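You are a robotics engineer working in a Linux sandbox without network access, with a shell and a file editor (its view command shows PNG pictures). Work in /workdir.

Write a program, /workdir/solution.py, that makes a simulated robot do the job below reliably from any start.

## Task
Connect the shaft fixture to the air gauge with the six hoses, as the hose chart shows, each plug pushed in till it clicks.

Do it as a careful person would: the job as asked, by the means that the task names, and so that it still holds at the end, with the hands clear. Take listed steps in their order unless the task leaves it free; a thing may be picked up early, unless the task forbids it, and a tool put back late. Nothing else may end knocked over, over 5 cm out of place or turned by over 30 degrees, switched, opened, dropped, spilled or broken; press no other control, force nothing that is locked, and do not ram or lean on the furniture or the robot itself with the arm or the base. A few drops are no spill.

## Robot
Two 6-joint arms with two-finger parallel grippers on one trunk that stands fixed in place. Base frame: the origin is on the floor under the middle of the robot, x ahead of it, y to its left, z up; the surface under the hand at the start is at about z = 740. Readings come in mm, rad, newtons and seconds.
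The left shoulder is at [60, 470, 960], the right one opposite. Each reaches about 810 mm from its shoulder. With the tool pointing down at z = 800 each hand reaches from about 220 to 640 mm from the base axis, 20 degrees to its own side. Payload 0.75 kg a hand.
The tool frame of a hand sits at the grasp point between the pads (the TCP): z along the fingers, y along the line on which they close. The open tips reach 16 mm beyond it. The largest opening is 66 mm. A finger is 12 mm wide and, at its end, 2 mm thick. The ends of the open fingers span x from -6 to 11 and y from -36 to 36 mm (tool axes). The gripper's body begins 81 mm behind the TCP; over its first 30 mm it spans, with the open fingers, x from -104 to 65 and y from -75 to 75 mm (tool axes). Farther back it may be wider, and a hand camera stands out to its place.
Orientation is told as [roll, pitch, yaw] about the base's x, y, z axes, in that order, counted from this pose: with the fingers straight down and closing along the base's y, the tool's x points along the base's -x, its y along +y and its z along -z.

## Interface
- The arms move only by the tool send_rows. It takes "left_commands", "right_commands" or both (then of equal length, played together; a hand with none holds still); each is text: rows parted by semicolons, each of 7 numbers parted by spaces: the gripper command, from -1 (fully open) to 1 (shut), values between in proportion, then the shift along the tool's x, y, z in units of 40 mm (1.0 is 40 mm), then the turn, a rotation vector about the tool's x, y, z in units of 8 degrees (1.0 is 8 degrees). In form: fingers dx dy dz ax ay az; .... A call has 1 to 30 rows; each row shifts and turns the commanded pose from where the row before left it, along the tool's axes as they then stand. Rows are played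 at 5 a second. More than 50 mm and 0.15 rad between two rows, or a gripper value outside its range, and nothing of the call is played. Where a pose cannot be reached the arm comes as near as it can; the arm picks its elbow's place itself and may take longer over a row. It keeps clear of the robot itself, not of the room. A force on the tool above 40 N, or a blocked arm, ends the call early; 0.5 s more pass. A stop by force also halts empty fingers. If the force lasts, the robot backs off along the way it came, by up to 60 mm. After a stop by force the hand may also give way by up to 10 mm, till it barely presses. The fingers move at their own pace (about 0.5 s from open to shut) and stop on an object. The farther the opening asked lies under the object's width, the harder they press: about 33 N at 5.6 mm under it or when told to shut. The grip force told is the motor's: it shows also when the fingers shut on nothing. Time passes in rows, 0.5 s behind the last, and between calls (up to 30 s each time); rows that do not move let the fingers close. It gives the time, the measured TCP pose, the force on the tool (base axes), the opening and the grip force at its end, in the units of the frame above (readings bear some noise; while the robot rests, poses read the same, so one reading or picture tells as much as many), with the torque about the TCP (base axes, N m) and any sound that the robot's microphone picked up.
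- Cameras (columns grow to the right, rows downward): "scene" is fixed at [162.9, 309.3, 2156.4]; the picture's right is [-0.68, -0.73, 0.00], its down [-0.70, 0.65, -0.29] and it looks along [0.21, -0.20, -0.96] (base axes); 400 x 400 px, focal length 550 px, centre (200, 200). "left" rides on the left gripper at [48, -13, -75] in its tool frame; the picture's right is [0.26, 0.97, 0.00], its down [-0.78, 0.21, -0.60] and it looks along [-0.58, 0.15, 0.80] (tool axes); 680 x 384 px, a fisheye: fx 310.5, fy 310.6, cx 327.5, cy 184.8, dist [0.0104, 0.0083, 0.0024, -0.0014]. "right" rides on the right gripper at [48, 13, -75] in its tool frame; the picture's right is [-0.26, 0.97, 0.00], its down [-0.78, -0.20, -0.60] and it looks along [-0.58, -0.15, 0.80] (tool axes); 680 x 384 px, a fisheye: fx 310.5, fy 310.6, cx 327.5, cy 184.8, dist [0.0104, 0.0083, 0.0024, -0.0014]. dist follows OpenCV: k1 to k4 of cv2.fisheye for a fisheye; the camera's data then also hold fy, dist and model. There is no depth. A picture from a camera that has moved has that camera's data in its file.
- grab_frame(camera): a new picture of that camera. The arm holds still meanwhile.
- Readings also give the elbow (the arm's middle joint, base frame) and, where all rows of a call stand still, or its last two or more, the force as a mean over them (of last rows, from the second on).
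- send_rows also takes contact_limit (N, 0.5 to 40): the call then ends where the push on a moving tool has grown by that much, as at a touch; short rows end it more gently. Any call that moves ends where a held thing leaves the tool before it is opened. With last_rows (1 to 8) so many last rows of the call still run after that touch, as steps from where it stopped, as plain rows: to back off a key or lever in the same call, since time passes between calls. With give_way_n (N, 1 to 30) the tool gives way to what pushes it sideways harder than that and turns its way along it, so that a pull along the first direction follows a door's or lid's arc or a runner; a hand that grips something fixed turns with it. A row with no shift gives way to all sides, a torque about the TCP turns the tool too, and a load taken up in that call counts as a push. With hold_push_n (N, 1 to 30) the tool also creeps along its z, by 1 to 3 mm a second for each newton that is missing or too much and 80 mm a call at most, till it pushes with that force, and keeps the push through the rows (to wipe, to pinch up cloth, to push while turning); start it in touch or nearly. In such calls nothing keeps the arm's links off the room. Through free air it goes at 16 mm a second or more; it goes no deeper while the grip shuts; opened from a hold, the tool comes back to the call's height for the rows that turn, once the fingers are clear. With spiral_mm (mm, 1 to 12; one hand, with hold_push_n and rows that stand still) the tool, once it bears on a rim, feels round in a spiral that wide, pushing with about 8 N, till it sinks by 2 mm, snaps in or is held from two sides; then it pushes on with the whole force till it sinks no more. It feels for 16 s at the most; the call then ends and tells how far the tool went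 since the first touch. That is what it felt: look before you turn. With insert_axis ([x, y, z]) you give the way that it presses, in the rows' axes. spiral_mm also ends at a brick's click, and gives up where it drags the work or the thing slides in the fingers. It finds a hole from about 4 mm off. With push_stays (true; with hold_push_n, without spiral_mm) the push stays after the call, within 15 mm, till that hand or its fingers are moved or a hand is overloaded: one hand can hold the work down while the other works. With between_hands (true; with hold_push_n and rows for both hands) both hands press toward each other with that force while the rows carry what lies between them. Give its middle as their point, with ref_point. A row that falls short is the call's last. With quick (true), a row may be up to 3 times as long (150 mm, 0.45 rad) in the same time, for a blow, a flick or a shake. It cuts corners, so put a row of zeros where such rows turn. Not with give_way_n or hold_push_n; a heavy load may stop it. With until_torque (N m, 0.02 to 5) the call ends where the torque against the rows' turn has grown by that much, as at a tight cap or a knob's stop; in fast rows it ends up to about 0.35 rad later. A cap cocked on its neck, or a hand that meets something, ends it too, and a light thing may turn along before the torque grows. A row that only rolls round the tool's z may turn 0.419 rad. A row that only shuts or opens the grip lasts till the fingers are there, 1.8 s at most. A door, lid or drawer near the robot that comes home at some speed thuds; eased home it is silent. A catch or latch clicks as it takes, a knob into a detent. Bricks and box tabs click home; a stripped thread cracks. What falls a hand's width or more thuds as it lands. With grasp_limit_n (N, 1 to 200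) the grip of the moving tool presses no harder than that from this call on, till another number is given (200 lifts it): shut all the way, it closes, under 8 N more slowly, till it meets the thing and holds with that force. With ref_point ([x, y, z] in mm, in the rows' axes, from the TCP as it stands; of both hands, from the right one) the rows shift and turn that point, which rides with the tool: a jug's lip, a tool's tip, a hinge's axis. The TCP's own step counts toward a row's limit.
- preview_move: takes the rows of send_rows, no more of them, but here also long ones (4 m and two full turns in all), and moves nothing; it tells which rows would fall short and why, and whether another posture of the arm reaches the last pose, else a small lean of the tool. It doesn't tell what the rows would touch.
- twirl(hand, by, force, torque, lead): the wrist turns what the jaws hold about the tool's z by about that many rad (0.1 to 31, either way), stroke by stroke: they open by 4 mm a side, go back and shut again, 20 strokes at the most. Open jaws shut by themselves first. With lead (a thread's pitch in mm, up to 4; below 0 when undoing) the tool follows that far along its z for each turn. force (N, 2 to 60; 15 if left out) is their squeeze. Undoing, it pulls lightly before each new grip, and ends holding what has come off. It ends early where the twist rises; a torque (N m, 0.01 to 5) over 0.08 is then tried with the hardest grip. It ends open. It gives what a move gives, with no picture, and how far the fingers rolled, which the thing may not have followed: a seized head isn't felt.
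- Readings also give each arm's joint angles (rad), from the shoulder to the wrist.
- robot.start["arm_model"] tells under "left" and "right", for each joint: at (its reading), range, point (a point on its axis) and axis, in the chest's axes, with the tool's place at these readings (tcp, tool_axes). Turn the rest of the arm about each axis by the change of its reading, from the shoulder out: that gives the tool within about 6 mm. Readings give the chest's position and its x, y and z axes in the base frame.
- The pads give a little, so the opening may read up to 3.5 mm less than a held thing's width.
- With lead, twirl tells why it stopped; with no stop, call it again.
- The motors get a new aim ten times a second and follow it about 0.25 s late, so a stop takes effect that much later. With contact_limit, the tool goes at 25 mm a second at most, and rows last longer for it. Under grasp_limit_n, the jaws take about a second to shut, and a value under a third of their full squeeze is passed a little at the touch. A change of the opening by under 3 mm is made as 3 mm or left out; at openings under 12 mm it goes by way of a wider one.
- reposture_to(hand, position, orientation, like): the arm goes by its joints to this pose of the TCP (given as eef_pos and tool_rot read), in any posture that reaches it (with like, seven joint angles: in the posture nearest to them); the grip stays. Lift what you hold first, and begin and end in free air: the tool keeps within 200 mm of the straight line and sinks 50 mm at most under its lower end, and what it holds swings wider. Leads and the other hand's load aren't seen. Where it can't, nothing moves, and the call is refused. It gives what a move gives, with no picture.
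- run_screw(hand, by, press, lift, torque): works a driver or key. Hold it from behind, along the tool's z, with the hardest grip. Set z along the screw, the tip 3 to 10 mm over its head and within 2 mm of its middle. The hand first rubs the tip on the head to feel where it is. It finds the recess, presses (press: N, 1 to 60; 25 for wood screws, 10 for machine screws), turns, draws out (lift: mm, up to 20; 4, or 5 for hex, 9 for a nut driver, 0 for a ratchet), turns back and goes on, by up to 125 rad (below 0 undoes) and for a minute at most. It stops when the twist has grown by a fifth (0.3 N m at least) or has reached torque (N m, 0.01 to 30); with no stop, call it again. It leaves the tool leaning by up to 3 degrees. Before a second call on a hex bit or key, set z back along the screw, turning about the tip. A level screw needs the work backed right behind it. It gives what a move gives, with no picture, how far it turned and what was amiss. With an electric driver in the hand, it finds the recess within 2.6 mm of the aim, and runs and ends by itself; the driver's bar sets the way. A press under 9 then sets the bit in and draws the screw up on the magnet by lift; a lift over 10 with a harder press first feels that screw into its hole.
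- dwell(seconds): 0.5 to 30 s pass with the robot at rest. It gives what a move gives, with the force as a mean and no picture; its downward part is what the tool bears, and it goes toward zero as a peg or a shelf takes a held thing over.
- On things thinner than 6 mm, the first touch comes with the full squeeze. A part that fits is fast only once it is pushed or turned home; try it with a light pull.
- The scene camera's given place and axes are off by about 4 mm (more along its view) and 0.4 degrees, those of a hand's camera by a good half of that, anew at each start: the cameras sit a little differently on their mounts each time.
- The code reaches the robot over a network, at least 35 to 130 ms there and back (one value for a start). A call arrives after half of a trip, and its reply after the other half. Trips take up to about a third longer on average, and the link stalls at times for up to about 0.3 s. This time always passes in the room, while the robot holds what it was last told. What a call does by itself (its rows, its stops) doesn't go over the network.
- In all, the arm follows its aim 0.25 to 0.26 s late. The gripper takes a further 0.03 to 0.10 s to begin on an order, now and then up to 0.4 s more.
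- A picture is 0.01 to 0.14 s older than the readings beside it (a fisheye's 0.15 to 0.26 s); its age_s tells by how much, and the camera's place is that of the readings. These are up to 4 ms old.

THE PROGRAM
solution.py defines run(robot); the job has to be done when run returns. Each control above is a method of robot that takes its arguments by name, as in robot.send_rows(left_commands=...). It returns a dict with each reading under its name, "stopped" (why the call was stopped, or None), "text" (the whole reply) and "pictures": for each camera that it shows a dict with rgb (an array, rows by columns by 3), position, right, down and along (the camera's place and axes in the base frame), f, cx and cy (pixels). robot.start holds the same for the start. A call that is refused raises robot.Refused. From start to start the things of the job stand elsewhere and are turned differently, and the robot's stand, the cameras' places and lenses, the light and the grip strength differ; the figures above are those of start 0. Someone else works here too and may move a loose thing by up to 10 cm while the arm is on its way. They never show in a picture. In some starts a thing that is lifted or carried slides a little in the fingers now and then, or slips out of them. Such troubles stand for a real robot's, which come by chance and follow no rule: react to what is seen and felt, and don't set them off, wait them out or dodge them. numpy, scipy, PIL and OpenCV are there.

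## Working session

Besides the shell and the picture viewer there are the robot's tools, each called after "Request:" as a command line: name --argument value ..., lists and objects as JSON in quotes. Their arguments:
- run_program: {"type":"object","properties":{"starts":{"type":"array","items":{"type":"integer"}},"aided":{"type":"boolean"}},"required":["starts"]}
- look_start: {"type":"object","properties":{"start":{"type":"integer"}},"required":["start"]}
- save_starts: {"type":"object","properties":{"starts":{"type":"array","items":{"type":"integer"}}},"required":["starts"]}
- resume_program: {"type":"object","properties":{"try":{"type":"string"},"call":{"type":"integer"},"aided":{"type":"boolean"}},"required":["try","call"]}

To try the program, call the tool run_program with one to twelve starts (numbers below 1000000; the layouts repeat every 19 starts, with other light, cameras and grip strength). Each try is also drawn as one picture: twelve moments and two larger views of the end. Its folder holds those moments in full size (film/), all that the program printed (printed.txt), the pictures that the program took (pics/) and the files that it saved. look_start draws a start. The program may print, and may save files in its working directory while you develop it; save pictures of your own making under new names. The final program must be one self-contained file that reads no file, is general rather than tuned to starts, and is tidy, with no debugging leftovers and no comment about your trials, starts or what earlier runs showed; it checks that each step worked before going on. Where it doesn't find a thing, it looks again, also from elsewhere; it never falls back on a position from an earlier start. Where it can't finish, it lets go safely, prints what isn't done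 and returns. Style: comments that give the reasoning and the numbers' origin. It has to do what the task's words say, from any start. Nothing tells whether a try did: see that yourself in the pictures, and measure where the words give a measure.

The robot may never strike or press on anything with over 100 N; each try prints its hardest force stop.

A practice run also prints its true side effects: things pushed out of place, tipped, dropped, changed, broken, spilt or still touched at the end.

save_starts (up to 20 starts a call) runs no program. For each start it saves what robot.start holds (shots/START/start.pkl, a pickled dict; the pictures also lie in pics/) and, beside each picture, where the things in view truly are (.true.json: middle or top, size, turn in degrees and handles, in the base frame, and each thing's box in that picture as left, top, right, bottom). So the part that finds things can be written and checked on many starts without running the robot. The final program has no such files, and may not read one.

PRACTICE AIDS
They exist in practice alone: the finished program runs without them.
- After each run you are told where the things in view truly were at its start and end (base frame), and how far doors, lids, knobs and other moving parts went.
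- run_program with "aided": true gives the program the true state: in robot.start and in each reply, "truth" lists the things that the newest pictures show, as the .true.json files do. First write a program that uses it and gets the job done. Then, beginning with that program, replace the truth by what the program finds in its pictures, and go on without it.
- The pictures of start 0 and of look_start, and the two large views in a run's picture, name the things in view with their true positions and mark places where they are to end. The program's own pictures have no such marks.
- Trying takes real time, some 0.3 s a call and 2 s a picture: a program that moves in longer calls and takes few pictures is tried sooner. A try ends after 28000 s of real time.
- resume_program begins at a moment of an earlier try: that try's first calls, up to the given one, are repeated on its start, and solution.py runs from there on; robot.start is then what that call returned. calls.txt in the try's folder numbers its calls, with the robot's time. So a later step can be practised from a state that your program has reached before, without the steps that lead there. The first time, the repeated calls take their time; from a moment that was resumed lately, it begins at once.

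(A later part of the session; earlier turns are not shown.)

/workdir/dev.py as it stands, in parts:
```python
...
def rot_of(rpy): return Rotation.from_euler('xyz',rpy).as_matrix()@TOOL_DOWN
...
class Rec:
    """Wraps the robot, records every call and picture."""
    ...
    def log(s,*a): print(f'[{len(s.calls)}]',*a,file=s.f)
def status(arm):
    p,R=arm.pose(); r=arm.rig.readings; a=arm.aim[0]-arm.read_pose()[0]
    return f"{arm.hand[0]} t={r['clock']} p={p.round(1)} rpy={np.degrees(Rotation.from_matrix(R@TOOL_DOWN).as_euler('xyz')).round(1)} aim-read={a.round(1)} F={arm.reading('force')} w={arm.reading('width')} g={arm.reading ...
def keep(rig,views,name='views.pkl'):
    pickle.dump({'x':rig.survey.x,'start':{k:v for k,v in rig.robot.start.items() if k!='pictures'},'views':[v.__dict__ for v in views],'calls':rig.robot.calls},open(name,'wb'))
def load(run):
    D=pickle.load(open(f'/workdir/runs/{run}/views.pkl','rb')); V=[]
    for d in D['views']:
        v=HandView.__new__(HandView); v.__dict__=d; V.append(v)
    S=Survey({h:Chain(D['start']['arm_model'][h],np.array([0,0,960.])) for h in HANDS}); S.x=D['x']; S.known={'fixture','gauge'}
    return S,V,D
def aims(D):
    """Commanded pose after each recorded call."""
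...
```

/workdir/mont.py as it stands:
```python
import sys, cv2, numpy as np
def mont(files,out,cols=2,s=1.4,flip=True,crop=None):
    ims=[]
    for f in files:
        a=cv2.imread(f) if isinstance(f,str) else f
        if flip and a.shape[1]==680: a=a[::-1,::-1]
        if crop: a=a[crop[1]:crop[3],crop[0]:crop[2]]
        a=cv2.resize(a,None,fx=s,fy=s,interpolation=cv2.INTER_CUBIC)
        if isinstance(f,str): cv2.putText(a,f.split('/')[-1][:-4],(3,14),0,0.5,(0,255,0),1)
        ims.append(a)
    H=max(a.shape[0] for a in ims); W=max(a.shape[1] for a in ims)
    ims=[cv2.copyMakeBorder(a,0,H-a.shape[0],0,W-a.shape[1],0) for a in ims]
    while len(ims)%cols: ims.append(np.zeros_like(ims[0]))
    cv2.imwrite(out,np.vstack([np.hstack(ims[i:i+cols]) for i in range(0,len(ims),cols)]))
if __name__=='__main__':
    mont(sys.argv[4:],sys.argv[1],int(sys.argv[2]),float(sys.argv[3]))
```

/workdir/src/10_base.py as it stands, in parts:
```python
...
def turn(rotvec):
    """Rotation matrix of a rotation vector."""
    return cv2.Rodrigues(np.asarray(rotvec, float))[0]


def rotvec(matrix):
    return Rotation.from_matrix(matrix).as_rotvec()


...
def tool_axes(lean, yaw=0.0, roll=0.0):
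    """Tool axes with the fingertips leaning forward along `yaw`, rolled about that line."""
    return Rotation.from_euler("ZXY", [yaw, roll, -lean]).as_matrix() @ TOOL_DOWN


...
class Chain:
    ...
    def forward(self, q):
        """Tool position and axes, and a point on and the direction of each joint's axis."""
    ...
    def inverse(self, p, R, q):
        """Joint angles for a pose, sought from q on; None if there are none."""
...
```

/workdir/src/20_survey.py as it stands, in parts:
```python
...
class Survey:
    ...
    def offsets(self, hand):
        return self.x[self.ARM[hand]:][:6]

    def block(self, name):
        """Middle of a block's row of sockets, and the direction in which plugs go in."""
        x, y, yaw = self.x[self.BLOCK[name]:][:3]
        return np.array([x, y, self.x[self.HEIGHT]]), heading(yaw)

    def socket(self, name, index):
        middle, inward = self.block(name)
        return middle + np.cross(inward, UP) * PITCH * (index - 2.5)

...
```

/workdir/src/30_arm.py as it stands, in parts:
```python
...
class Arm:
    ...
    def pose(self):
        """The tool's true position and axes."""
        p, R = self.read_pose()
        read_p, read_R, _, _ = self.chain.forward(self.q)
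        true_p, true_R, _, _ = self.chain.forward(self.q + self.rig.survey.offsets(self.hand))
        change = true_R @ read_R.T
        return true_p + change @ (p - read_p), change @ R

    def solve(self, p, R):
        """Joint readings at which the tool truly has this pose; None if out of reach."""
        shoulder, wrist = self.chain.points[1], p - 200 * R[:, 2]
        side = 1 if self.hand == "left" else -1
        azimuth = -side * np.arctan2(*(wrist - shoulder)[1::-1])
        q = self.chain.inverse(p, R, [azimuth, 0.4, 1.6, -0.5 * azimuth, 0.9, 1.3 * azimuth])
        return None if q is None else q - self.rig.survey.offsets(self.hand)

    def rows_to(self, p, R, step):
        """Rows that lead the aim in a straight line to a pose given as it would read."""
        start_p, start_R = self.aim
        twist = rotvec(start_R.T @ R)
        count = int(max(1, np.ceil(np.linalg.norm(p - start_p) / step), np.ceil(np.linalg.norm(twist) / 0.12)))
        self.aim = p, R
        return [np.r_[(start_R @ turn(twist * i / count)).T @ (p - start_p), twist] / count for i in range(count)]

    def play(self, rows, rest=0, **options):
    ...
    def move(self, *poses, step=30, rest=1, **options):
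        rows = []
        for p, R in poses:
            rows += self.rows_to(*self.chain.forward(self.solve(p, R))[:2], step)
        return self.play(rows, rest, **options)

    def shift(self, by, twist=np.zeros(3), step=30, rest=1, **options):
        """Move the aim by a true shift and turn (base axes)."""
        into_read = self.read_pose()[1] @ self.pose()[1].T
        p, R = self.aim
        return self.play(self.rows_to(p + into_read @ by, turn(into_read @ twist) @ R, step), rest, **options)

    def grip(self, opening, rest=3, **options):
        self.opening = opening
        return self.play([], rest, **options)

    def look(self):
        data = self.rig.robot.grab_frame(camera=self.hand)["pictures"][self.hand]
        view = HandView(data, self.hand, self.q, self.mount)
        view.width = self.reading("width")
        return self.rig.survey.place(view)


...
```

View /workdir/v/a.png

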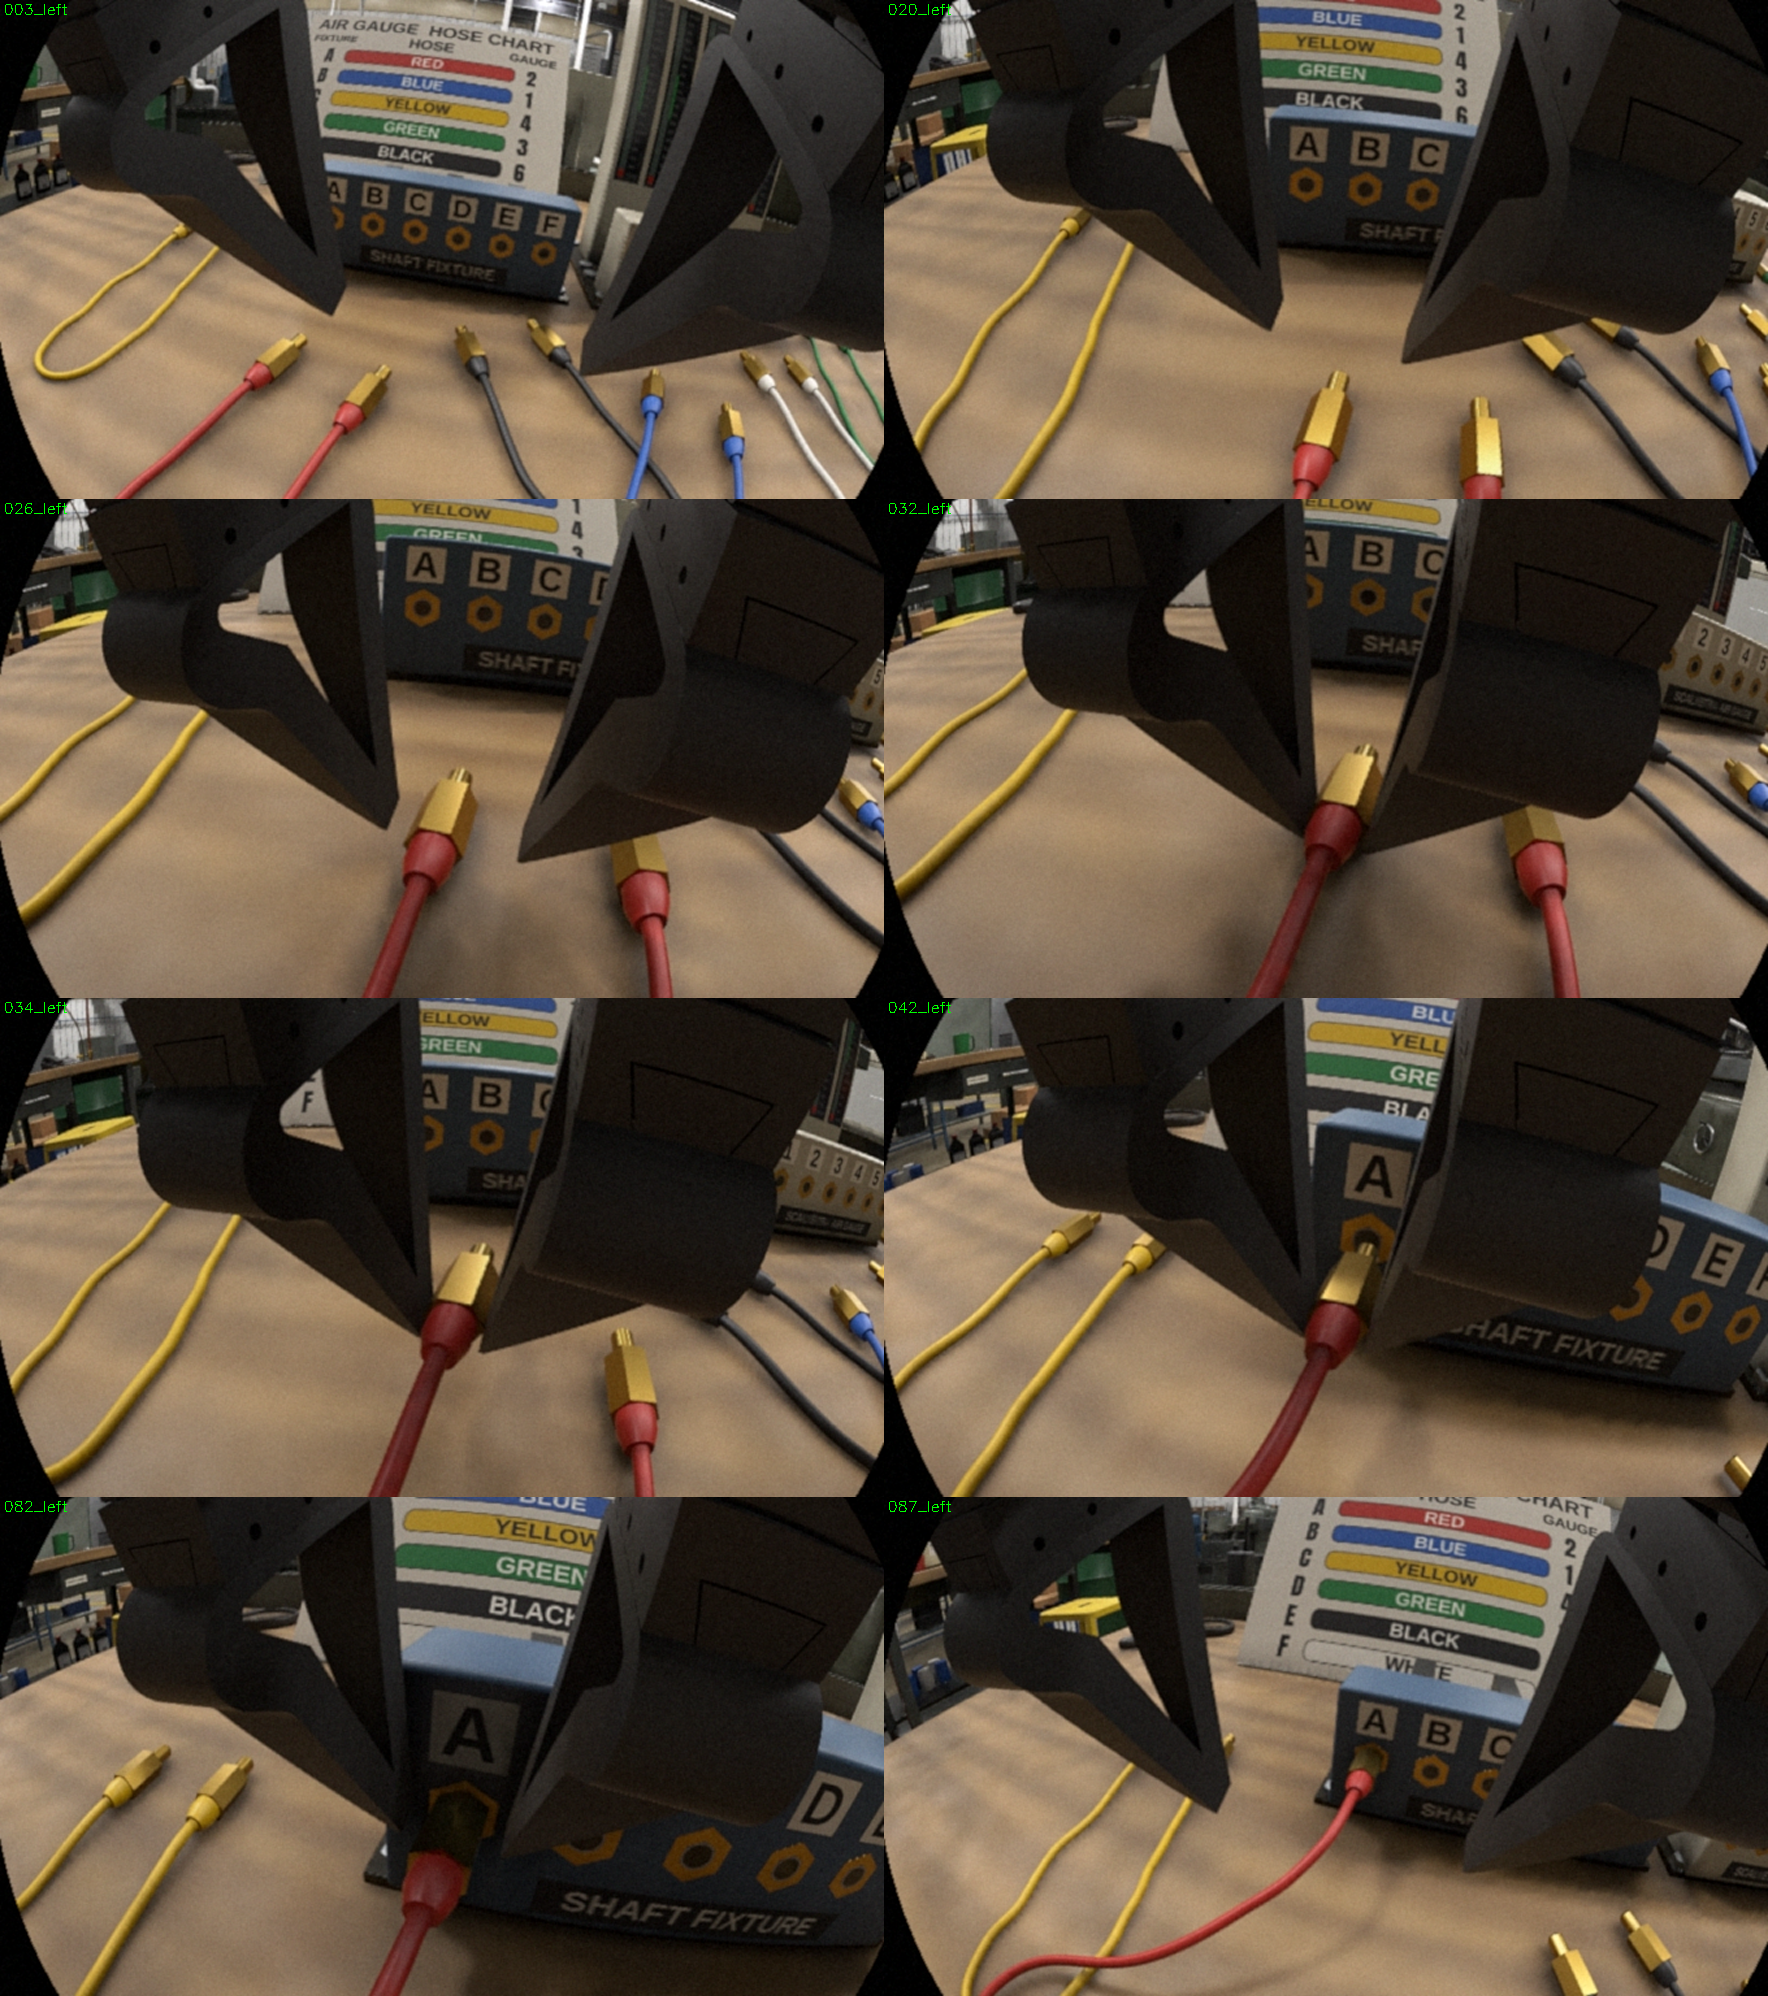

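View /workdir/runs/005_start0/film.png

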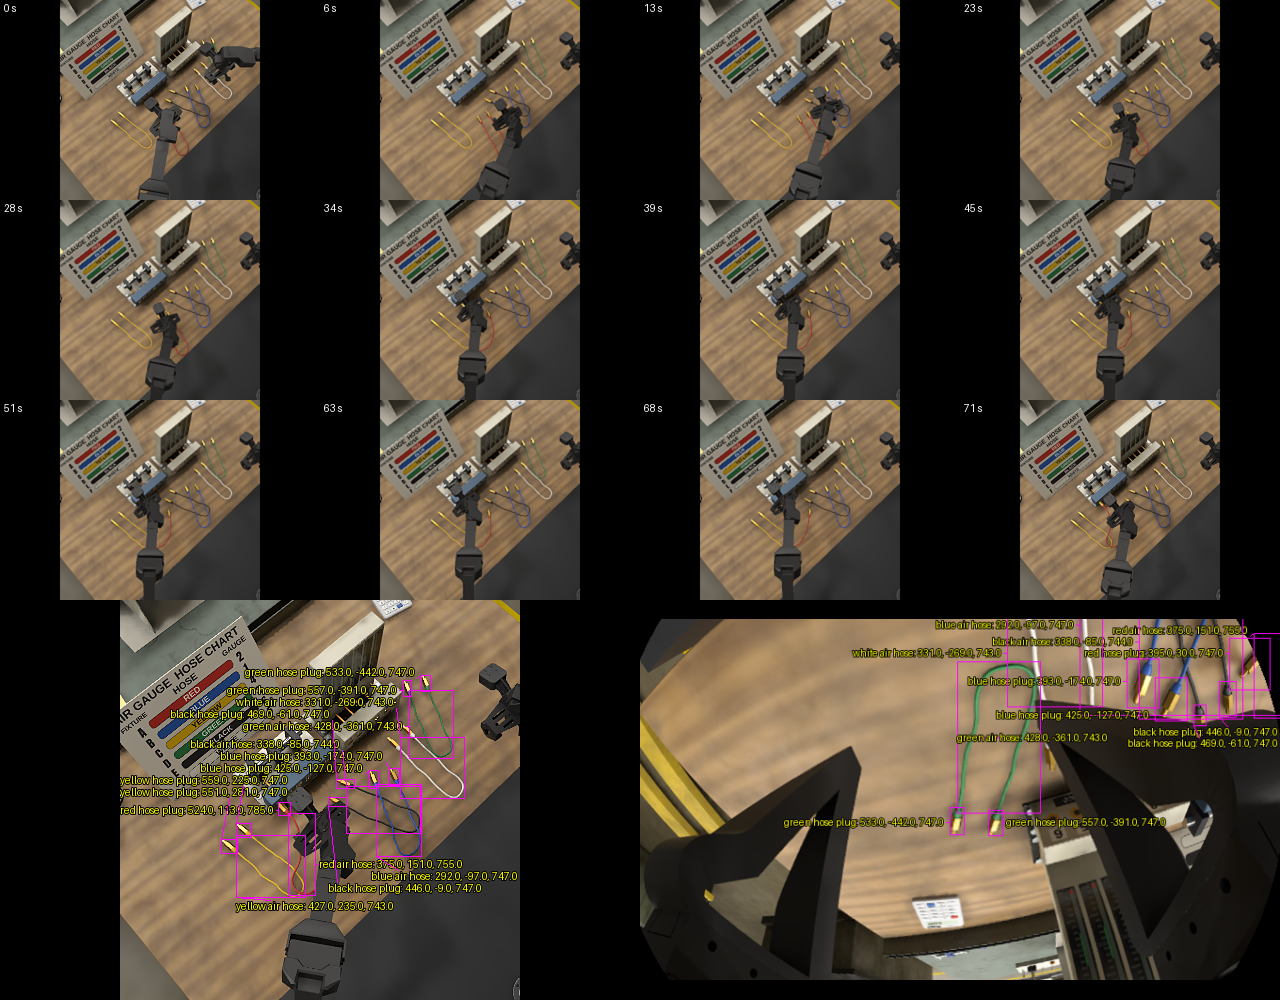

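```bash
cd /workdir; cat > t5.py <<'E'
from dev import *
S,V,D=load('005_start0'); A=aims(D); ch=S.chains['left']
K=np.array([43,265,227,10.4,37,10.4])
for i,(n,k,r) in enumerate(D['calls']):
    if n!='send_rows' or i<27: continue
    q0=np.array(r['left_joint angles'])[JOINTS]
    qr=ch.inverse(np.array(r['left_eef_pos'],float),rot_of(r['left_tool_rot']),q0); qc=ch.inverse(*A[i]['left'],q0)
    p,R,pts,ax=ch.forward(qr); J=np.vstack([np.cross(ax,p-pts).T/1000,ax.T])
    F=np.array(r.get('left_mean force') or r['left_force']); T=np.array(r['left_wrist_torque'])
    print(i+1,((qc-qr)*1000).round(0),'tau_rep',(-J.T@np.r_[F,T]).round(2),'F',F.round(1),T,'Wk',(-np.linalg.solve(J.T,K*(qc-qr))).round(1))
print(ax,pts)
E
python t5.py
```

```text
28 [  0. -17.  -5.   4.  -2.  -5.] tau_rep [-0.24 -1.36 -0.52 -0.15  0.1  -0.02] F [ 0.1 -0.9 -3.1] [-0.01 -0.01  0.02] Wk [  2.9  -4.4 -10.3   0.8  -0.4   0.4]
30 [ -3.   6.  -4. -10.  -4.   8.] tau_rep [ 0.24 -0.52 -2.33 -0.23 -1.36  0.  ] F [-5.9  5.5  1.3] [-0.06 -0.05 -0.03] Wk [-6.7  6.7  3.4 -1.2 -0.7 -0.6]
31 [-5.  6. -7. -2. -3. -2.] tau_rep [-0.08 -0.11 -1.68 -0.2  -1.12  0.02] F [-4.9  3.8  1.8] [0.08 0.04 0.01] Wk [-9.5  8.9  3.  -1.6 -1.4 -0.7]
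32 [-6.  6. -7. -0. -0. -7.] tau_rep [ 0.23 -0.72 -2.44 -0.27 -1.34 -0.02] F [-6.   5.5  0.9] [-0.09 -0.08 -0.02] Wk [-10.2   9.4   2.6  -1.7  -1.7  -0.7]
33 [-7.  5. -3. -4. -7. -3.] tau_rep [ 0.06 -0.75 -2.4  -0.3  -1.32 -0.04] F [-6.1  5.1  0.8] [-0.05 -0.1   0.02] Wk [-5.6  4.5  2.8 -0.7 -0.7 -0.3]
34 [ -7.   3.   2.  -7. -14.  -2.] tau_rep [-0.31  0.43 -1.1  -0.23 -0.87 -0.04] F [-4.5  2.8  2.4] [0.04 0.02 0.06] Wk [ 0.7 -2.1  2.7  0.8  0.7  0.4]
35 [-7.  2.  5. -6. -4. -2.] tau_rep [-0.38  0.9   1.18  0.09  0.51 -0.01] F [ 1.6 -2.3  0.9] [0.06 0.01 0.04] Wk [ 3.6 -4.7  1.4  0.9  0.9  0.4]
37 [ -5.   8. -10.  -6.   2.  -6.] tau_rep [ 0.25 -0.53 -2.44 -0.25 -1.47 -0.01] F [-6.5  5.7  1.5] [-0.05 -0.04 -0.01] Wk [-14.5  13.4   3.5  -2.6  -2.4  -1.1]
38 [ -3.   9. -14.  -5.   0.  -5.] tau_rep [-0.11 -0.53 -2.79 -0.49 -1.66 -0.09] F [-8.2  6.1  1.9] [-0.13  0.    0.04] Wk [-19.4  18.3   3.6  -3.4  -3.2  -1.5]
39 [-4.  2. -3. -6. -9. -0.] tau_rep [ 0.12 -0.51 -1.96 -0.22 -1.22 -0.03] F [-5.2  4.3  1.1] [ 0.03 -0.01  0.04] Wk [-4.   3.2  1.6 -0.4 -0.4 -0.2]
40 [ -5.  -4.   7.  -4. -15.   3.] tau_rep [-0.08 -0.15  0.18 -0.01  0.09  0.  ] F [ 0.9 -1.  -0.4] [0.11 0.1  0.05] Wk [ 10.2 -11.   -0.7   2.4   2.2   1.1]
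42 [ -9.  -2.   1.  -4. -15.  -1.] tau_rep [ 0.16 -0.83 -2.26 -0.27 -1.28 -0.02] F [-5.6  4.8  0.6] [-0.05 -0.03  0.  ] Wk [ 2.2 -3.8  0.3  1.1  0.7  0.5]
43 [-12.   2.  -8.  -1. -11.  -7.] tau_rep [-0.04 -1.04 -2.53 -0.36 -1.47 -0.02] F [-6.2  4.7  0.6] [0.06 0.07 0.05] Wk [-9.5  7.2  1.4 -1.  -1.5 -0.4]
44 [-14.   3.  -9.  -5. -12.  -6.] tau_rep [-0.25 -0.94 -3.55 -0.51 -2.09 -0.03] F [-10.1   7.4   1.8] [-0.06 -0.05  0.  ] Wk [-10.3   7.8   1.7  -1.1  -1.5  -0.5]
46 [-17.   4. -12.  -5. -12.  -8.] tau_rep [-0.17 -0.86 -3.92 -0.58 -2.39 -0.09] F [-11.5   8.5   2.4] [-0.07 -0.08  0.07] Wk [-15.2  12.1   2.1  -1.9  -2.4  -0.8]
47 [-20.   3. -11.  -9. -18.  -5.] tau_rep [-0.57 -1.04 -4.47 -0.67 -2.69 -0.04] F [-13.4   9.2   2.6] [-0.05 -0.11  0.02] Wk [-13.2   9.7   2.4  -1.3  -1.8  -0.6]
48 [-22.   3. -13.  -8. -16.  -7.] tau_rep [-0.98 -1.1  -4.27 -0.74 -2.55 -0.02] F [-13.1   8.    2.4] [ 0.01 -0.04  0.03] Wk [-15.1  11.3   1.8  -1.7  -2.3  -0.7]
50 [-25.   2. -12.  -8. -20. -10.] tau_rep [-1.   -1.1  -4.72 -0.82 -2.83 -0.08] F [-14.9   9.2   2.8] [-0.06 -0.14  0.06] Wk [-14.5  10.1   1.7  -1.4  -2.1  -0.5]
51 [-27.   2. -16. -11. -18.  -8.] tau_rep [-1.21 -1.14 -5.07 -0.93 -3.07 -0.09] F [-16.2   9.8   3.2] [-0.07 -0.1   0.07] Wk [-18.9  14.2   1.6  -2.2  -3.   -0.9]
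52 [-31.   2. -18. -14. -21.  -8.] tau_rep [-1.44 -1.54 -5.68 -1.09 -3.36 -0.12] F [-17.9  10.6   2.9] [-0.1  -0.12  0.09] Wk [-20.   14.7   1.5  -2.2  -3.1  -0.9]
54 [-34.   2. -21. -17. -23.  -8.] tau_rep [-1.6  -1.78 -6.05 -1.17 -3.56 -0.13] F [-18.8  10.9   2.8] [-0.09 -0.11  0.1 ] Wk [-23.8  17.9   1.6  -2.8  -3.7  -1.1]
55 [-39.   2. -24. -16. -24. -11.] tau_rep [-1.95 -1.64 -6.53 -1.37 -3.95 -0.17] F [-21.2  11.9   3.8] [-0.11 -0.08  0.14] Wk [-27.5  20.8   1.4  -3.3  -4.4  -1.3]
56 [-41.   1. -25. -23. -27.  -6.] tau_rep [-2.1  -1.43 -6.51 -1.35 -4.23 -0.17] F [-21.4  11.5   4.6] [0.16 0.08 0.25] Wk [-27.3  20.3   1.2  -3.2  -4.2  -1.3]
58 [-45.   2. -31. -23. -24. -10.] tau_rep [-2.56 -1.45 -6.07 -1.43 -3.91 -0.18] F [-20.4   9.6   4.1] [0.2  0.14 0.28] Wk [-35.6  27.6   1.2  -4.6  -5.9  -1.9]
59 [-48.   3. -35. -30. -22.  -8.] tau_rep [-2.9  -2.32 -7.74 -1.71 -4.59 -0.16] F [-25.   12.8   3.7] [-0.1  -0.04  0.13] Wk [-40.3  31.8   1.2  -5.5  -6.7  -2.2]
60 [-52.   1. -34. -32. -27.  -8.] tau_rep [-3.25 -2.43 -8.25 -1.83 -4.96 -0.16] F [-27.   13.6   4.1] [-0.07 -0.04  0.14] Wk [-38.2  29.3   0.5  -5.   -6.2  -1.9]
62 [-54.   0. -37. -34. -23.  -7.] tau_rep [-3.3  -2.73 -8.56 -1.91 -5.1  -0.16] F [-27.6  13.8   3.8] [-0.09  0.    0.14] Wk [-41.5  32.   -0.2  -5.6  -6.9  -2.2]
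63 [-56.  -2. -36. -32. -25.  -9.] tau_rep [-3.49 -3.5  -8.77 -1.97 -5.01 -0.14] F [-27.2  13.2   2.2] [-0.09 -0.01  0.12] Wk [-39.7  29.8  -1.3  -5.1  -6.7  -2. ]
64 [-59.  -2. -39. -33. -24.  -8.] tau_rep [-3.58 -3.87 -9.23 -2.08 -5.25 -0.18] F [-28.3  13.7   1.9] [-0.1  -0.01  0.16] Wk [-42.8  32.4  -1.6  -5.6  -7.3  -2.2]
66 [-58.  -5. -35. -33. -24.  -4.] tau_rep [-3.56 -4.18 -8.75 -1.93 -4.89 -0.09] F [-26.1  12.    0.7] [0.01 0.05 0.1 ] Wk [-37.1  27.   -2.6  -4.6  -6.3  -1.8]
67 [-59.  -7. -32. -33. -25.  -6.] tau_rep [-3.59 -4.25 -8.86 -1.94 -4.98 -0.1 ] F [-26.6  12.3   0.6] [0.   0.   0.11] Wk [-32.9  22.8  -3.5  -3.8  -5.5  -1.5]
69 [-59.  -7. -32. -33. -25.  -6.] tau_rep [-3.74 -4.12 -8.48 -1.9  -4.73 -0.07] F [-25.6  11.3   0.5] [0.02 0.01 0.08] Wk [-32.2  22.2  -3.6  -3.7  -5.4  -1.4]
70 [-48.  -6. -21. -30. -11.  -4.] tau_rep [-3.92 -2.27 -5.01 -1.56 -2.68 -0.06] F [-17.7   4.8   0.5] [-0.08 -0.02  0.03] Wk [-21.7  13.9  -3.5  -2.5  -3.7  -1. ]
72 [-16. -25.  -0. -12.  -1.   3.] tau_rep [-1.73 -1.36  1.48 -0.3   1.7   0.07] F [ 6.  -7.9 -4.4] [ 0.02  0.07 -0.06] Wk [ 16.4 -15.9 -10.3   2.9   2.4   1.2]
74 [  3. -12.  -4.  -2.   8.   5.] tau_rep [-0.4  -0.13  2.26  0.18  1.63  0.04] F [ 5.6 -6.5 -2.2] [-0.05  0.02 -0.06] Wk [ 3.3 -3.2 -6.7  0.4  0.1  0.1]
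[[ 0.    0.   -1.  ]
 [ 0.78  0.62  0.  ]
 [ 0.78  0.62 -0.  ]
 [-0.54  0.68  0.5 ]
 [ 0.84  0.42  0.33]
 [-0.35 -0.03  0.93]] [[  60.    470.    911.9 ]
 [  60.    470.    960.  ]
 [ 188.6   308.16 1185.44]
 [ 296.25  172.71 1085.09]
 [ 350.02  104.89 1034.91]
 [ 387.01  108.48  937.  ]]
```

```bash
cd /workdir; cat >> dev.py <<'E'
def restore(robot,run,call):
    """A Rig in the state that an earlier run had after this call."""
    S,V,D=load(run); rig=Rig.__new__(Rig); rig.robot=robot; rig.readings=robot.start; rig.survey=S; rig.arms={}
    A=aims(D)[call-1]; robot.start={**D['start'],**robot.start}
    for h in HANDS:
        a=Arm.__new__(Arm); a.rig=rig; a.hand=h; a.chain=S.chains[h]; a.aim=A[h]; a.opening=66.
        for n,k,r in D['calls'][:call]:
            if h+'_commands' in k: a.opening=33*(1-float(k[h+'_commands'].split(';')[-1].split()[0]))
        a.mount=next(((v.mount_p,v.mount_R) for v in V if v.hand==h),None); rig.arms[h]=a
    return rig
E
cat > t6.py <<'E'
from dev import *
S,V,D=load('005_start0'); 
K=np.array([70,265,227,57,180,20.])
for h,y,lean in (('left',113,25),('left',113,35),('left',113,15),('left',45,25),('right',-60,25),('right',-150,25),('right',-320,25)):
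    ch=S.chains[h]; a=Arm.__new__(Arm); a.chain=ch; a.hand=h; a.rig=type('R',(),{'survey':S})
    R=tool_axes(np.radians(lean)); p=np.array([515,y,796.]); q=a.solve(p,R); p,R,pts,ax=ch.forward(q)
    tau=np.cross(ax,p+[15,0,-11]-pts)@[20,0,0]/1000
    p2,R2,_,_=ch.forward(q+tau/K); print(h,y,lean,q,tau,(tau/K*1000).round(0),p2-p,np.degrees(rotvec(R2@R.T)))
E
python t6.py
cat > solution.py <<'E'
import sys; sys.path.insert(0,'/workdir')
from dev import *
D=np.radians
K=np.array([70,265,227,57,180,20.])
def run(robot):
    robot=Rec(robot); rig=restore(robot,'005_start0',40); L=rig.arms['left']; S=rig.survey; log=robot.log; V=[]
    try:
        s=S.socket('fixture',0); inw=S.block('fixture')[1]; lean=D(25); R2=tool_axes(lean,np.arctan2(inw[1],inw[0]))
        p0=L.pose()[0]+[0,0.5,0.3]
        q0=L.solve(p0,R2); X0=np.array([-5,5,-6,-3,-5,-3])/1000
        for F in np.arange(2,30,2.):
            d=(L.pose()[0]-p0)@inw
            q=L.solve(p0+inw*d,R2); p,R,pts,ax=L.chain.forward(q+S.offsets('left'))
            tau=np.cross(ax,s-pts)@inw*F/1000
            pa,Ra,_,_=L.chain.forward(q+tau/K+X0)
            r=L.play(L.rows_to(pa,Ra,5),2); log(F,status(L),(L.pose()[0]-p0).round(1),r.get('left_mean force'),r['left_wrist_torque'],((L.q-q)*1000).round(0))
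            if r.get('heard') or r['stopped']: break
        V.append(L.look())
        L.move((p0+inw*((L.pose()[0]-p0)@inw),R2),step=10); log(status(L)); V.append(L.look())
        L.grip(24,4); log(status(L))
        L.shift(-R2[:,2]*40,step=15); log(status(L)); V.append(L.look())
    finally: keep(rig,V)
E
```

```text
left 113 25 [ 0.77  0.79  1.31 -0.42  0.8   1.03] [-7.06 -2.55 -4.97 -2.37 -2.03  0.01] [-101.  -10.  -22.  -42.  -11.    0.] [45.61 43.4  15.21] [-0.11 -3.08  4.39]
left 113 35 [ 0.81  0.76  1.43 -0.75  0.67  1.35] [-7.03 -2.44 -4.86 -2.13 -0.83  0.01] [-100.   -9.  -21.  -37.   -5.    0.] [43.36 41.98 14.91] [-0.15 -2.55  4.39]
left 113 15 [ 0.72  0.85  1.14 -0.19  0.99  0.82] [-7.09 -2.64 -4.92 -2.5  -2.81  0.  ] [-101.  -10.  -22.  -44.  -16.    0.] [47.23 45.7  14.49] [ 0.07 -3.5   4.64]
left 45 25 [ 0.85  0.97  0.94 -0.38  1.    1.03] [-8.42 -2.33 -3.89 -2.78 -2.03  0.01] [-120.   -9.  -17.  -49.  -11.    0.] [58.97 56.01 14.69] [ 0.31 -3.28  5.75]
right -60 25 [ 0.84  0.93  1.04 -0.41  0.92  1.04] [-8.2  -2.35 -4.12 -2.63 -1.93  0.  ] [-117.   -9.  -18.  -46.  -11.    0.] [ 56.17 -54.1   14.89] [-0.2  -3.16 -5.49]
right -150 25 [ 0.71  0.72  1.45 -0.45  0.68  1.02] [-6.4  -2.65 -5.48 -2.07 -1.99  0.  ] [-91. -10. -24. -36. -11.   0.] [ 39.79 -37.97  15.53] [ 0.32 -2.96 -3.85]
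right -320 25 [ 0.38  0.49  1.89 -0.44  0.38  0.76] [-3.   -3.24 -7.62 -0.99 -2.77  0.  ] [-43. -12. -34. -17. -15.   0.] [ 23.01 -13.46  17.22] [ 0.82 -3.34 -1.48]
```

Request:
resume_program --try "005_start0" --call 40

```text
start 0: the program ran to its end; ended at 64 s after 19 calls; force stops 0; side effects: none; picture: runs/006_start0/film.png
truly, at the start (base frame, mm): red air hose middle [270.0, 98.0, 743.0]; red hose plug middle [402.0, 96.0, 747.0], turned 176.0 degrees; red hose plug middle [389.0, 42.0, 747.0], turned 162.0 degrees; blue air hose middle [292.0, -97.0, 747.0]; blue hose plug middle [425.0, -127.0, 747.0], turned -23.0 degrees; blue hose plug middle [393.0, -174.0, 747.0], turned 98.0 degrees; yellow air hose middle [427.0, 235.0, 743.0]; yellow hose plug middle [551.0, 281.0, 747.0], turned -171.0 degrees; yellow hose plug middle [559.0, 225.0, 747.0], turned -172.0 degrees; green air hose middle [428.0, -361.0, 743.0]; green hose plug middle [557.0, -391.0, 747.0], turned 159.0 degrees; green hose plug middle [533.0, -442.0, 747.0], turned 145.0 degrees; black air hose middle [338.0, -85.0, 744.0]; black hose plug middle [446.0, -9.0, 747.0], turned 123.0 degrees; black hose plug middle [469.0, -61.0, 747.0], turned 134.0 degrees; white air hose middle [331.0, -269.0, 743.0]
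truly, at the end (base frame, mm): red air hose middle [372.0, 146.0, 756.0]; red hose plug middle [521.0, 113.0, 786.0], turned 77.0 degrees; red hose plug middle [397.0, 22.0, 747.0], turned -144.0 degrees; blue air hose middle [292.0, -97.0, 747.0]; blue hose plug middle [425.0, -127.0, 747.0], turned -23.0 degrees; blue hose plug middle [393.0, -174.0, 747.0], turned 98.0 degrees; yellow air hose middle [427.0, 235.0, 743.0]; yellow hose plug middle [551.0, 281.0, 747.0], turned -171.0 degrees; yellow hose plug middle [559.0, 225.0, 747.0], turned -172.0 degrees; green air hose middle [428.0, -361.0, 743.0]; green hose plug middle [557.0, -391.0, 747.0], turned 159.0 degrees; green hose plug middle [533.0, -442.0, 747.0], turned 145.0 degrees; black air hose middle [338.0, -85.0, 744.0]; black hose plug middle [446.0, -9.0, 747.0], turned 123.0 degrees; black hose plug middle [469.0, -61.0, 747.0], turned 134.0 degrees; white air hose middle [331.0, -269.0, 743.0]
```

```bash
cd /workdir; cat runs/006_start0/out.txt | cut -c1-260
```

```text
[1] 2.0 l t=42.7 p=[507.8 116.3 796.7] rpy=[  0.  -24.9   0.1] aim-read=[7.3 4.7 1. ] F=[-7.4, 4.5, 0.6] w=14.6 g=32.9   [ 0.8  0.  -0.2] [-6.74, 4.23, 1.58] [0.08, 0.02, 0.06] [-2.  2. -3.  2.  2. -4.]
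[2] 4.0 l t=44.0 p=[508.4 116.  796.7] rpy=[  0.  -24.9  -0.3] aim-read=[12.2  9.1  2.5] F=[-9.6, 5.4, 1.3] w=14.6 g=33.0   [ 1.4 -0.3 -0.2] [-9.51, 5.0, 1.43] [-0.09, 0.03, -0.1] [-1.  2. -4.  2.  1. -8.]
[3] 6.0 l t=45.4 p=[509.3 116.  796.4] rpy=[ -0.1 -25.   -0.2] aim-read=[16.5 13.3  4.3] F=[-7.4, 1.1, 0.7] w=14.6 g=32.9   [ 2.3 -0.3 -0.5] [-7.54, 1.57, 0.24] [0.07, 0.12, -0.04] [-1.  2. -2.  3. -2. -7.]
[4] 8.0 l t=46.8 p=[509.9 115.8 796.6] rpy=[ -0.2 -24.9   0.2] aim-read=[21.4 17.9  5.6] F=[-14.1, 5.6, 0.8] w=14.6 g=33.0   [ 2.9 -0.6 -0.3] [-13.5, 5.12, 0.44] [-0.07, -0.02, -0.05] [-2. -0. -0.  6. -3. -4.]
[5] 10.0 l t=48.2 p=[512.5 116.2 797.6] rpy=[ -0.2 -25.2  -0.3] aim-read=[23.9 21.8  6.1] F=[-14.3, 2.8, -1.0] w=14.6 g=33.0   [ 5.5 -0.1  0.8] [-13.6, 3.71, -0.62] [-0.1, 0.08, -0.17] [ -5.   3.  -6.   5.  -2. -12.]
[6] 12.0 l t=49.5 p=[513.4 116.  797.8] rpy=[  0.1 -25.1  -0. ] aim-read=[30.2 26.5  7.4] F=[-15.1, 1.9, 0.7] w=14.6 g=33.2   [ 6.4 -0.3  0.9] [-15.97, 2.99, 0.62] [0.12, 0.2, -0.03] [-1.  2. -5.  2.  2. -5.]
[7] 14.0 l t=50.9 p=[514.3 116.  797.6] rpy=[  0.1 -24.9  -0.2] aim-read=[34.5 31.   9.1] F=[-21.0, 4.3, 1.5] w=14.6 g=33.4   [ 7.3 -0.3  0.7] [-20.61, 4.16, 1.18] [-0.12, -0.02, -0.28] [ -1.   2.  -7.   5.   3. -11.]
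[8] 16.0 l t=52.3 p=[514.4 115.7 797.6] rpy=[  0.1 -24.9  -0.2] aim-read=[39.8 35.9 10.7] F=[-20.3, 4.6, 0.4] w=14.6 g=33.2   [ 7.4 -0.6  0.8] [-20.1, 2.94, 0.55] [-0.03, 0.13, -0.12] [-0. -0. -3.  4.  2. -9.]
[9] 18.0 l t=53.9 p=[515.  115.7 797.7] rpy=[ -0.1 -24.9   0.1] aim-read=[43.6 40.6 12.1] F=[-21.5, 2.5, 1.4] w=14.6 g=32.6   [ 8.  -0.6  0.9] [-22.25, 2.88, 1.05] [-0.13, 0.19, -0.05] [-2.  2. -8.  6.  3. -6.]
[10] 20.0 l t=55.2 p=[515.  115.6 797.7] rpy=[ -0.  -24.8  -0.2] aim-read=[48.5 45.4 13.7] F=[-22.9, 0.6, 0.3] w=14.6 g=33.6   [ 8.  -0.7  0.9] [-23.17, 1.59, 0.59] [0.05, 0.29, -0.05] [ -1.   1.  -5.   8.   2. -11.]
[11] 22.0 l t=56.6 p=[516.7 115.5 797.5] rpy=[ -0.  -25.   -0.4] aim-read=[51.1 50.2 15.4] F=[-27.7, 4.2, 0.6] w=14.6 g=32.8   [ 9.7 -0.8  0.7] [-27.7, 4.24, 0.11] [-0.01, 0.08, -0.1] [ -3.   3. -10.   8.   2. -17.]
[12] 24.0 l t=58.0 p=[518.8 115.4 797.7] rpy=[  0.2 -25.1  -0.4] aim-read=[54.9 55.4 16.8] F=[-26.5, 1.4, -0.1] w=14.3 g=32.7   [11.9 -0.9  0.9] [-27.39, 2.45, -0.18] [-0.08, 0.31, -0.07] [ -3.   4. -12.   3.   5. -14.]
[13] 26.0 l t=59.3 p=[521.2 116.5 798.8] rpy=[ -0.2 -25.4  -0.2] aim-read=[0. 0. 0.] F=[-2.4, 3.7, -0.2] w=14.3 g=33.3 stopped in row 4 (left hand): the arm was blocked; the commanded pose is now the measured one {'stops so far': 1, 'stopped in row 4 (left han
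[15] l t=60.3 p=[521.2 116.4 798.8] rpy=[ -0.2 -25.4  -0.2] aim-read=[-0.1 -0.1 -1.9] F=[-3.9, 4.7, 1.0] w=14.3 g=33.2  {'stops so far': 1}
[17] l t=62.4 p=[520.9 116.6 798.7] rpy=[ -0.2 -25.4  -0. ] aim-read=[ 0.2 -0.3 -1.8] F=[-0.6, 1.1, 0.1] w=24.4 g=0.0  {'stops so far': 1}
[18] l t=63.7 p=[507.2 116.4 824.4] rpy=[  0.5 -24.8  -0. ] aim-read=[-1.8 -0.8  9.1] F=[6.5, -7.0, -2.8] w=24.4 g=0.1  {'stops so far': 1}
```

```bash
cd /workdir; ls runs/006_start0/pics | grep png | tr '\n' ' '; cat runs/006_start0/out.txt | sed -n 13p | cut -c200-900; P=runs/005_start0/pics; Q=runs/006_start0/pics; python -c "
from mont import mont
import glob
f=['$P/%s_left.png'%n for n in ('048','053','057','062','066','071','076','079','082')]+sorted(glob.glob('$Q/*left.png'))[-3:]
mont(f,'v/a.png',6,2.4,crop=(290,150,420,350))"
```

```text
065_left.png 067_left.png 071_left.png  measured one {'stops so far': 1, 'stopped in row 4 (left hand)': 'the arm was blocked; the commanded pose is now the measured one'} [14.2  0.2  1.9] [-25.04, -0.23, -0.36] [-0.03, -0.14, 0.05] [-3. -3.  0. -3. -7. -5.]
```

View /workdir/v/a.png

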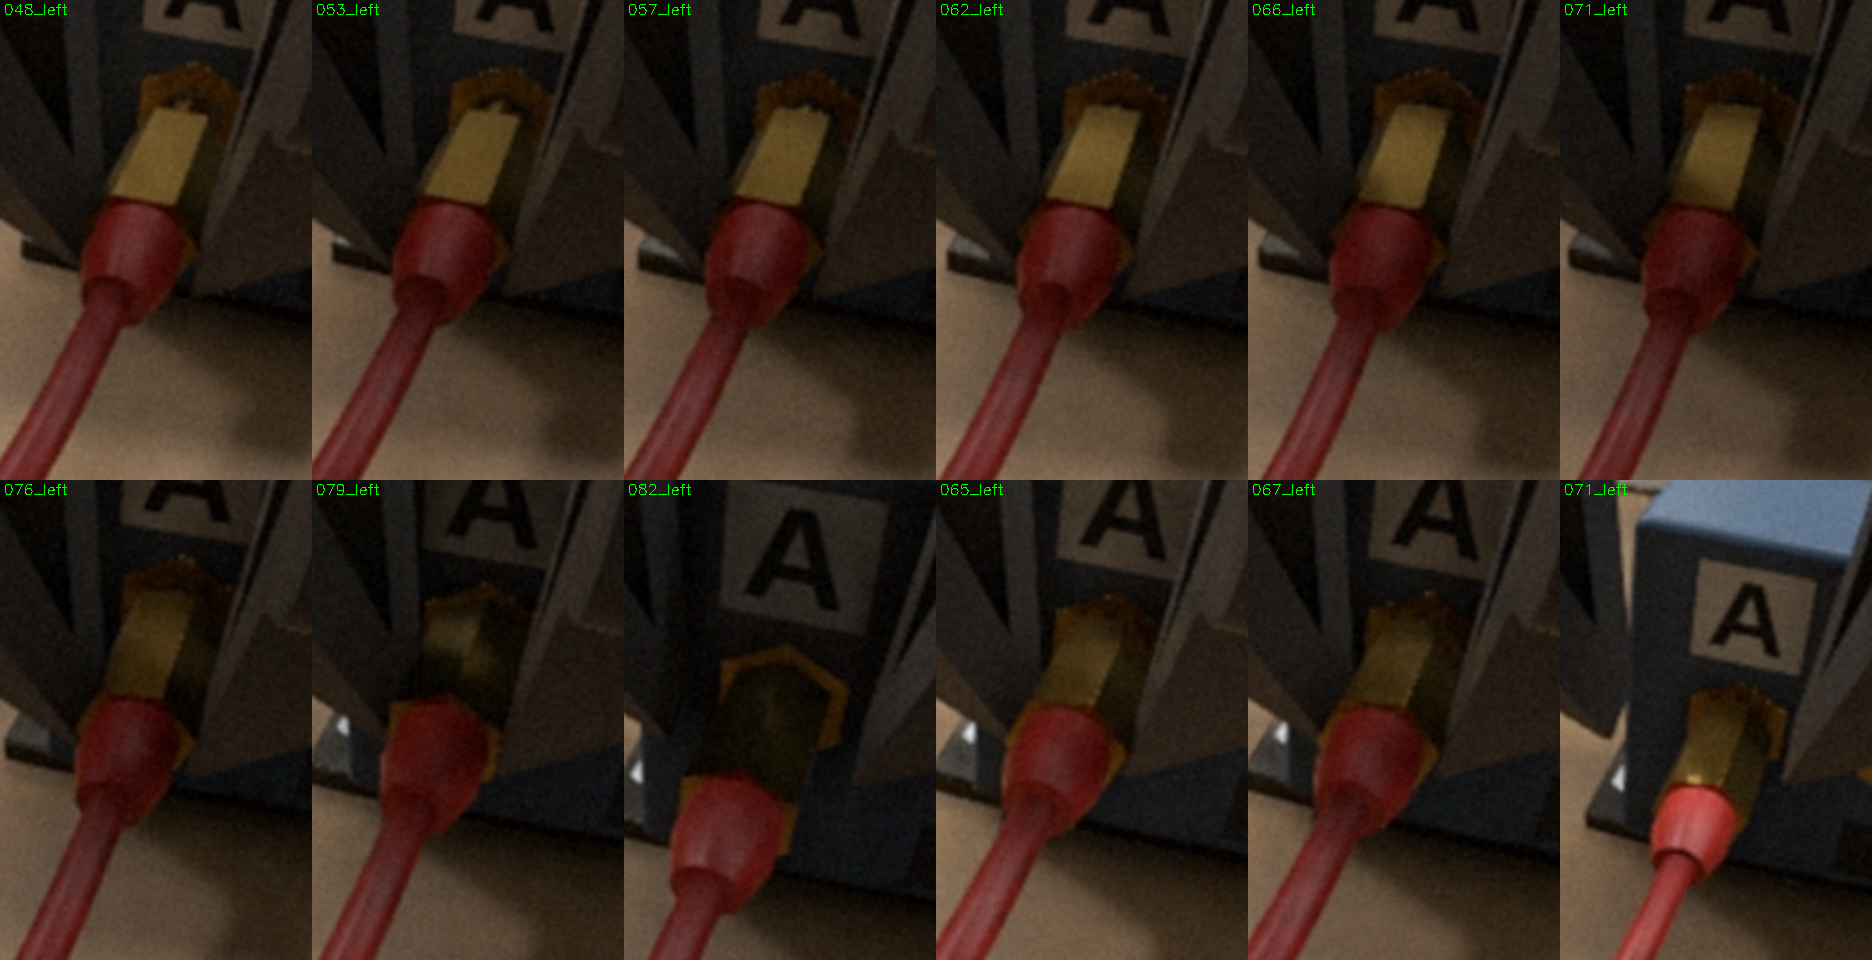

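```bash
cd /workdir; cat > solution.py <<'E'
import sys; sys.path.insert(0,'/workdir')
from dev import *
D=np.radians
K=np.array([70,265,227,57,180,20.])
def run(robot):
    robot=Rec(robot); rig=restore(robot,'005_start0',40); L=rig.arms['left']; S=rig.survey; log=robot.log; V=[]
    def tr():
        V.append(L.look()); t=robot.calls[-1][2]['truth']; t=t['things'] if isinstance(t,dict) else t
        log([(x['centre'],x.get('yaw'),x.get('tilt'),x.get('foot_top_z'),x.get('corners')) for x in t if x['name'].startswith('red') and (x['centre'][0]>480 or 'corners' in x)])
    try:
        s=S.socket('fixture',0); inw=S.block('fixture')[1]; lean=D(25); R2=tool_axes(lean,np.arctan2(inw[1],inw[0]))
        p0=L.pose()[0]+[0,0.5,0.3]; tr()
        X0=np.array([-5,5,-6,-3,-5,-3])/1000
        def push(F,dy=0,dz=0,pitch=0,yaw=0):
            d=(L.pose()[0]-p0)@inw
            q=L.solve(p0+inw*d+[0,dy,dz],turn([0,D(pitch),D(yaw)])@R2); p,R,pts,ax=L.chain.forward(q+S.offsets('left'))
            tau=np.cross(ax,s-pts)@inw*F/1000
            pa,Ra,_,_=L.chain.forward(q+tau/K+X0)
            r=L.play(L.rows_to(pa,Ra,8),2); log(F,dy,dz,pitch,yaw,status(L)[:130],(L.pose()[0]-p0).round(1),r.get('left_mean force'),r['left_wrist_torque'],r.get('heard'))
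            return r.get('heard') or r['stopped']
        push(6); tr(); push(10); tr(); push(14); tr()
        for a in ((0,-3,0,0),(0,3,0,0),(5,0,0,0),(-5,0,0,0),(0,0,3,0),(0,0,-3,0),(0,0,0,3),(0,0,0,-3),(0,0,0,0)):
            if push(14,*a): break
        tr()
        for F in (18,20,22,23,23,23,23):
            if push(F): break
            tr()
        L.move((p0+inw*((L.pose()[0]-p0)@inw),R2),step=10); log(status(L)); tr()
        L.grip(24,4); log(status(L)); tr()
    finally: keep(rig,V)
E
```

```text
(no output)
```

Request:
resume_program --try "005_start0" --call 40 --aided true

```text
start 0: the program ran to its end; ended at 70 s after 35 calls; force stops 0; side effects: none; picture: runs/007_start0/film.png
truly, at the start (base frame, mm): red air hose middle [270.0, 98.0, 743.0]; red hose plug middle [402.0, 96.0, 747.0], turned 176.0 degrees; red hose plug middle [389.0, 42.0, 747.0], turned 162.0 degrees; blue air hose middle [292.0, -97.0, 747.0]; blue hose plug middle [425.0, -127.0, 747.0], turned -23.0 degrees; blue hose plug middle [393.0, -174.0, 747.0], turned 98.0 degrees; yellow air hose middle [427.0, 235.0, 743.0]; yellow hose plug middle [551.0, 281.0, 747.0], turned -171.0 degrees; yellow hose plug middle [559.0, 225.0, 747.0], turned -172.0 degrees; green air hose middle [428.0, -361.0, 743.0]; green hose plug middle [557.0, -391.0, 747.0], turned 159.0 degrees; green hose plug middle [533.0, -442.0, 747.0], turned 145.0 degrees; black air hose middle [338.0, -85.0, 744.0]; black hose plug middle [446.0, -9.0, 747.0], turned 123.0 degrees; black hose plug middle [469.0, -61.0, 747.0], turned 134.0 degrees; white air hose middle [331.0, -269.0, 743.0]
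truly, at the end (base frame, mm): red air hose middle [373.0, 146.0, 755.0]; red hose plug middle [522.0, 113.0, 785.0], turned 89.0 degrees; red hose plug middle [398.0, 22.0, 747.0], turned -158.0 degrees; blue air hose middle [292.0, -97.0, 747.0]; blue hose plug middle [425.0, -127.0, 747.0], turned -23.0 degrees; blue hose plug middle [393.0, -174.0, 747.0], turned 98.0 degrees; yellow air hose middle [427.0, 235.0, 743.0]; yellow hose plug middle [551.0, 281.0, 747.0], turned -171.0 degrees; yellow hose plug middle [559.0, 225.0, 747.0], turned -172.0 degrees; green air hose middle [428.0, -361.0, 743.0]; green hose plug middle [557.0, -391.0, 747.0], turned 159.0 degrees; green hose plug middle [533.0, -442.0, 747.0], turned 145.0 degrees; black air hose middle [338.0, -85.0, 744.0]; black hose plug middle [446.0, -9.0, 747.0], turned 123.0 degrees; black hose plug middle [469.0, -61.0, 747.0], turned 134.0 degrees; white air hose middle [331.0, -269.0, 743.0]
```

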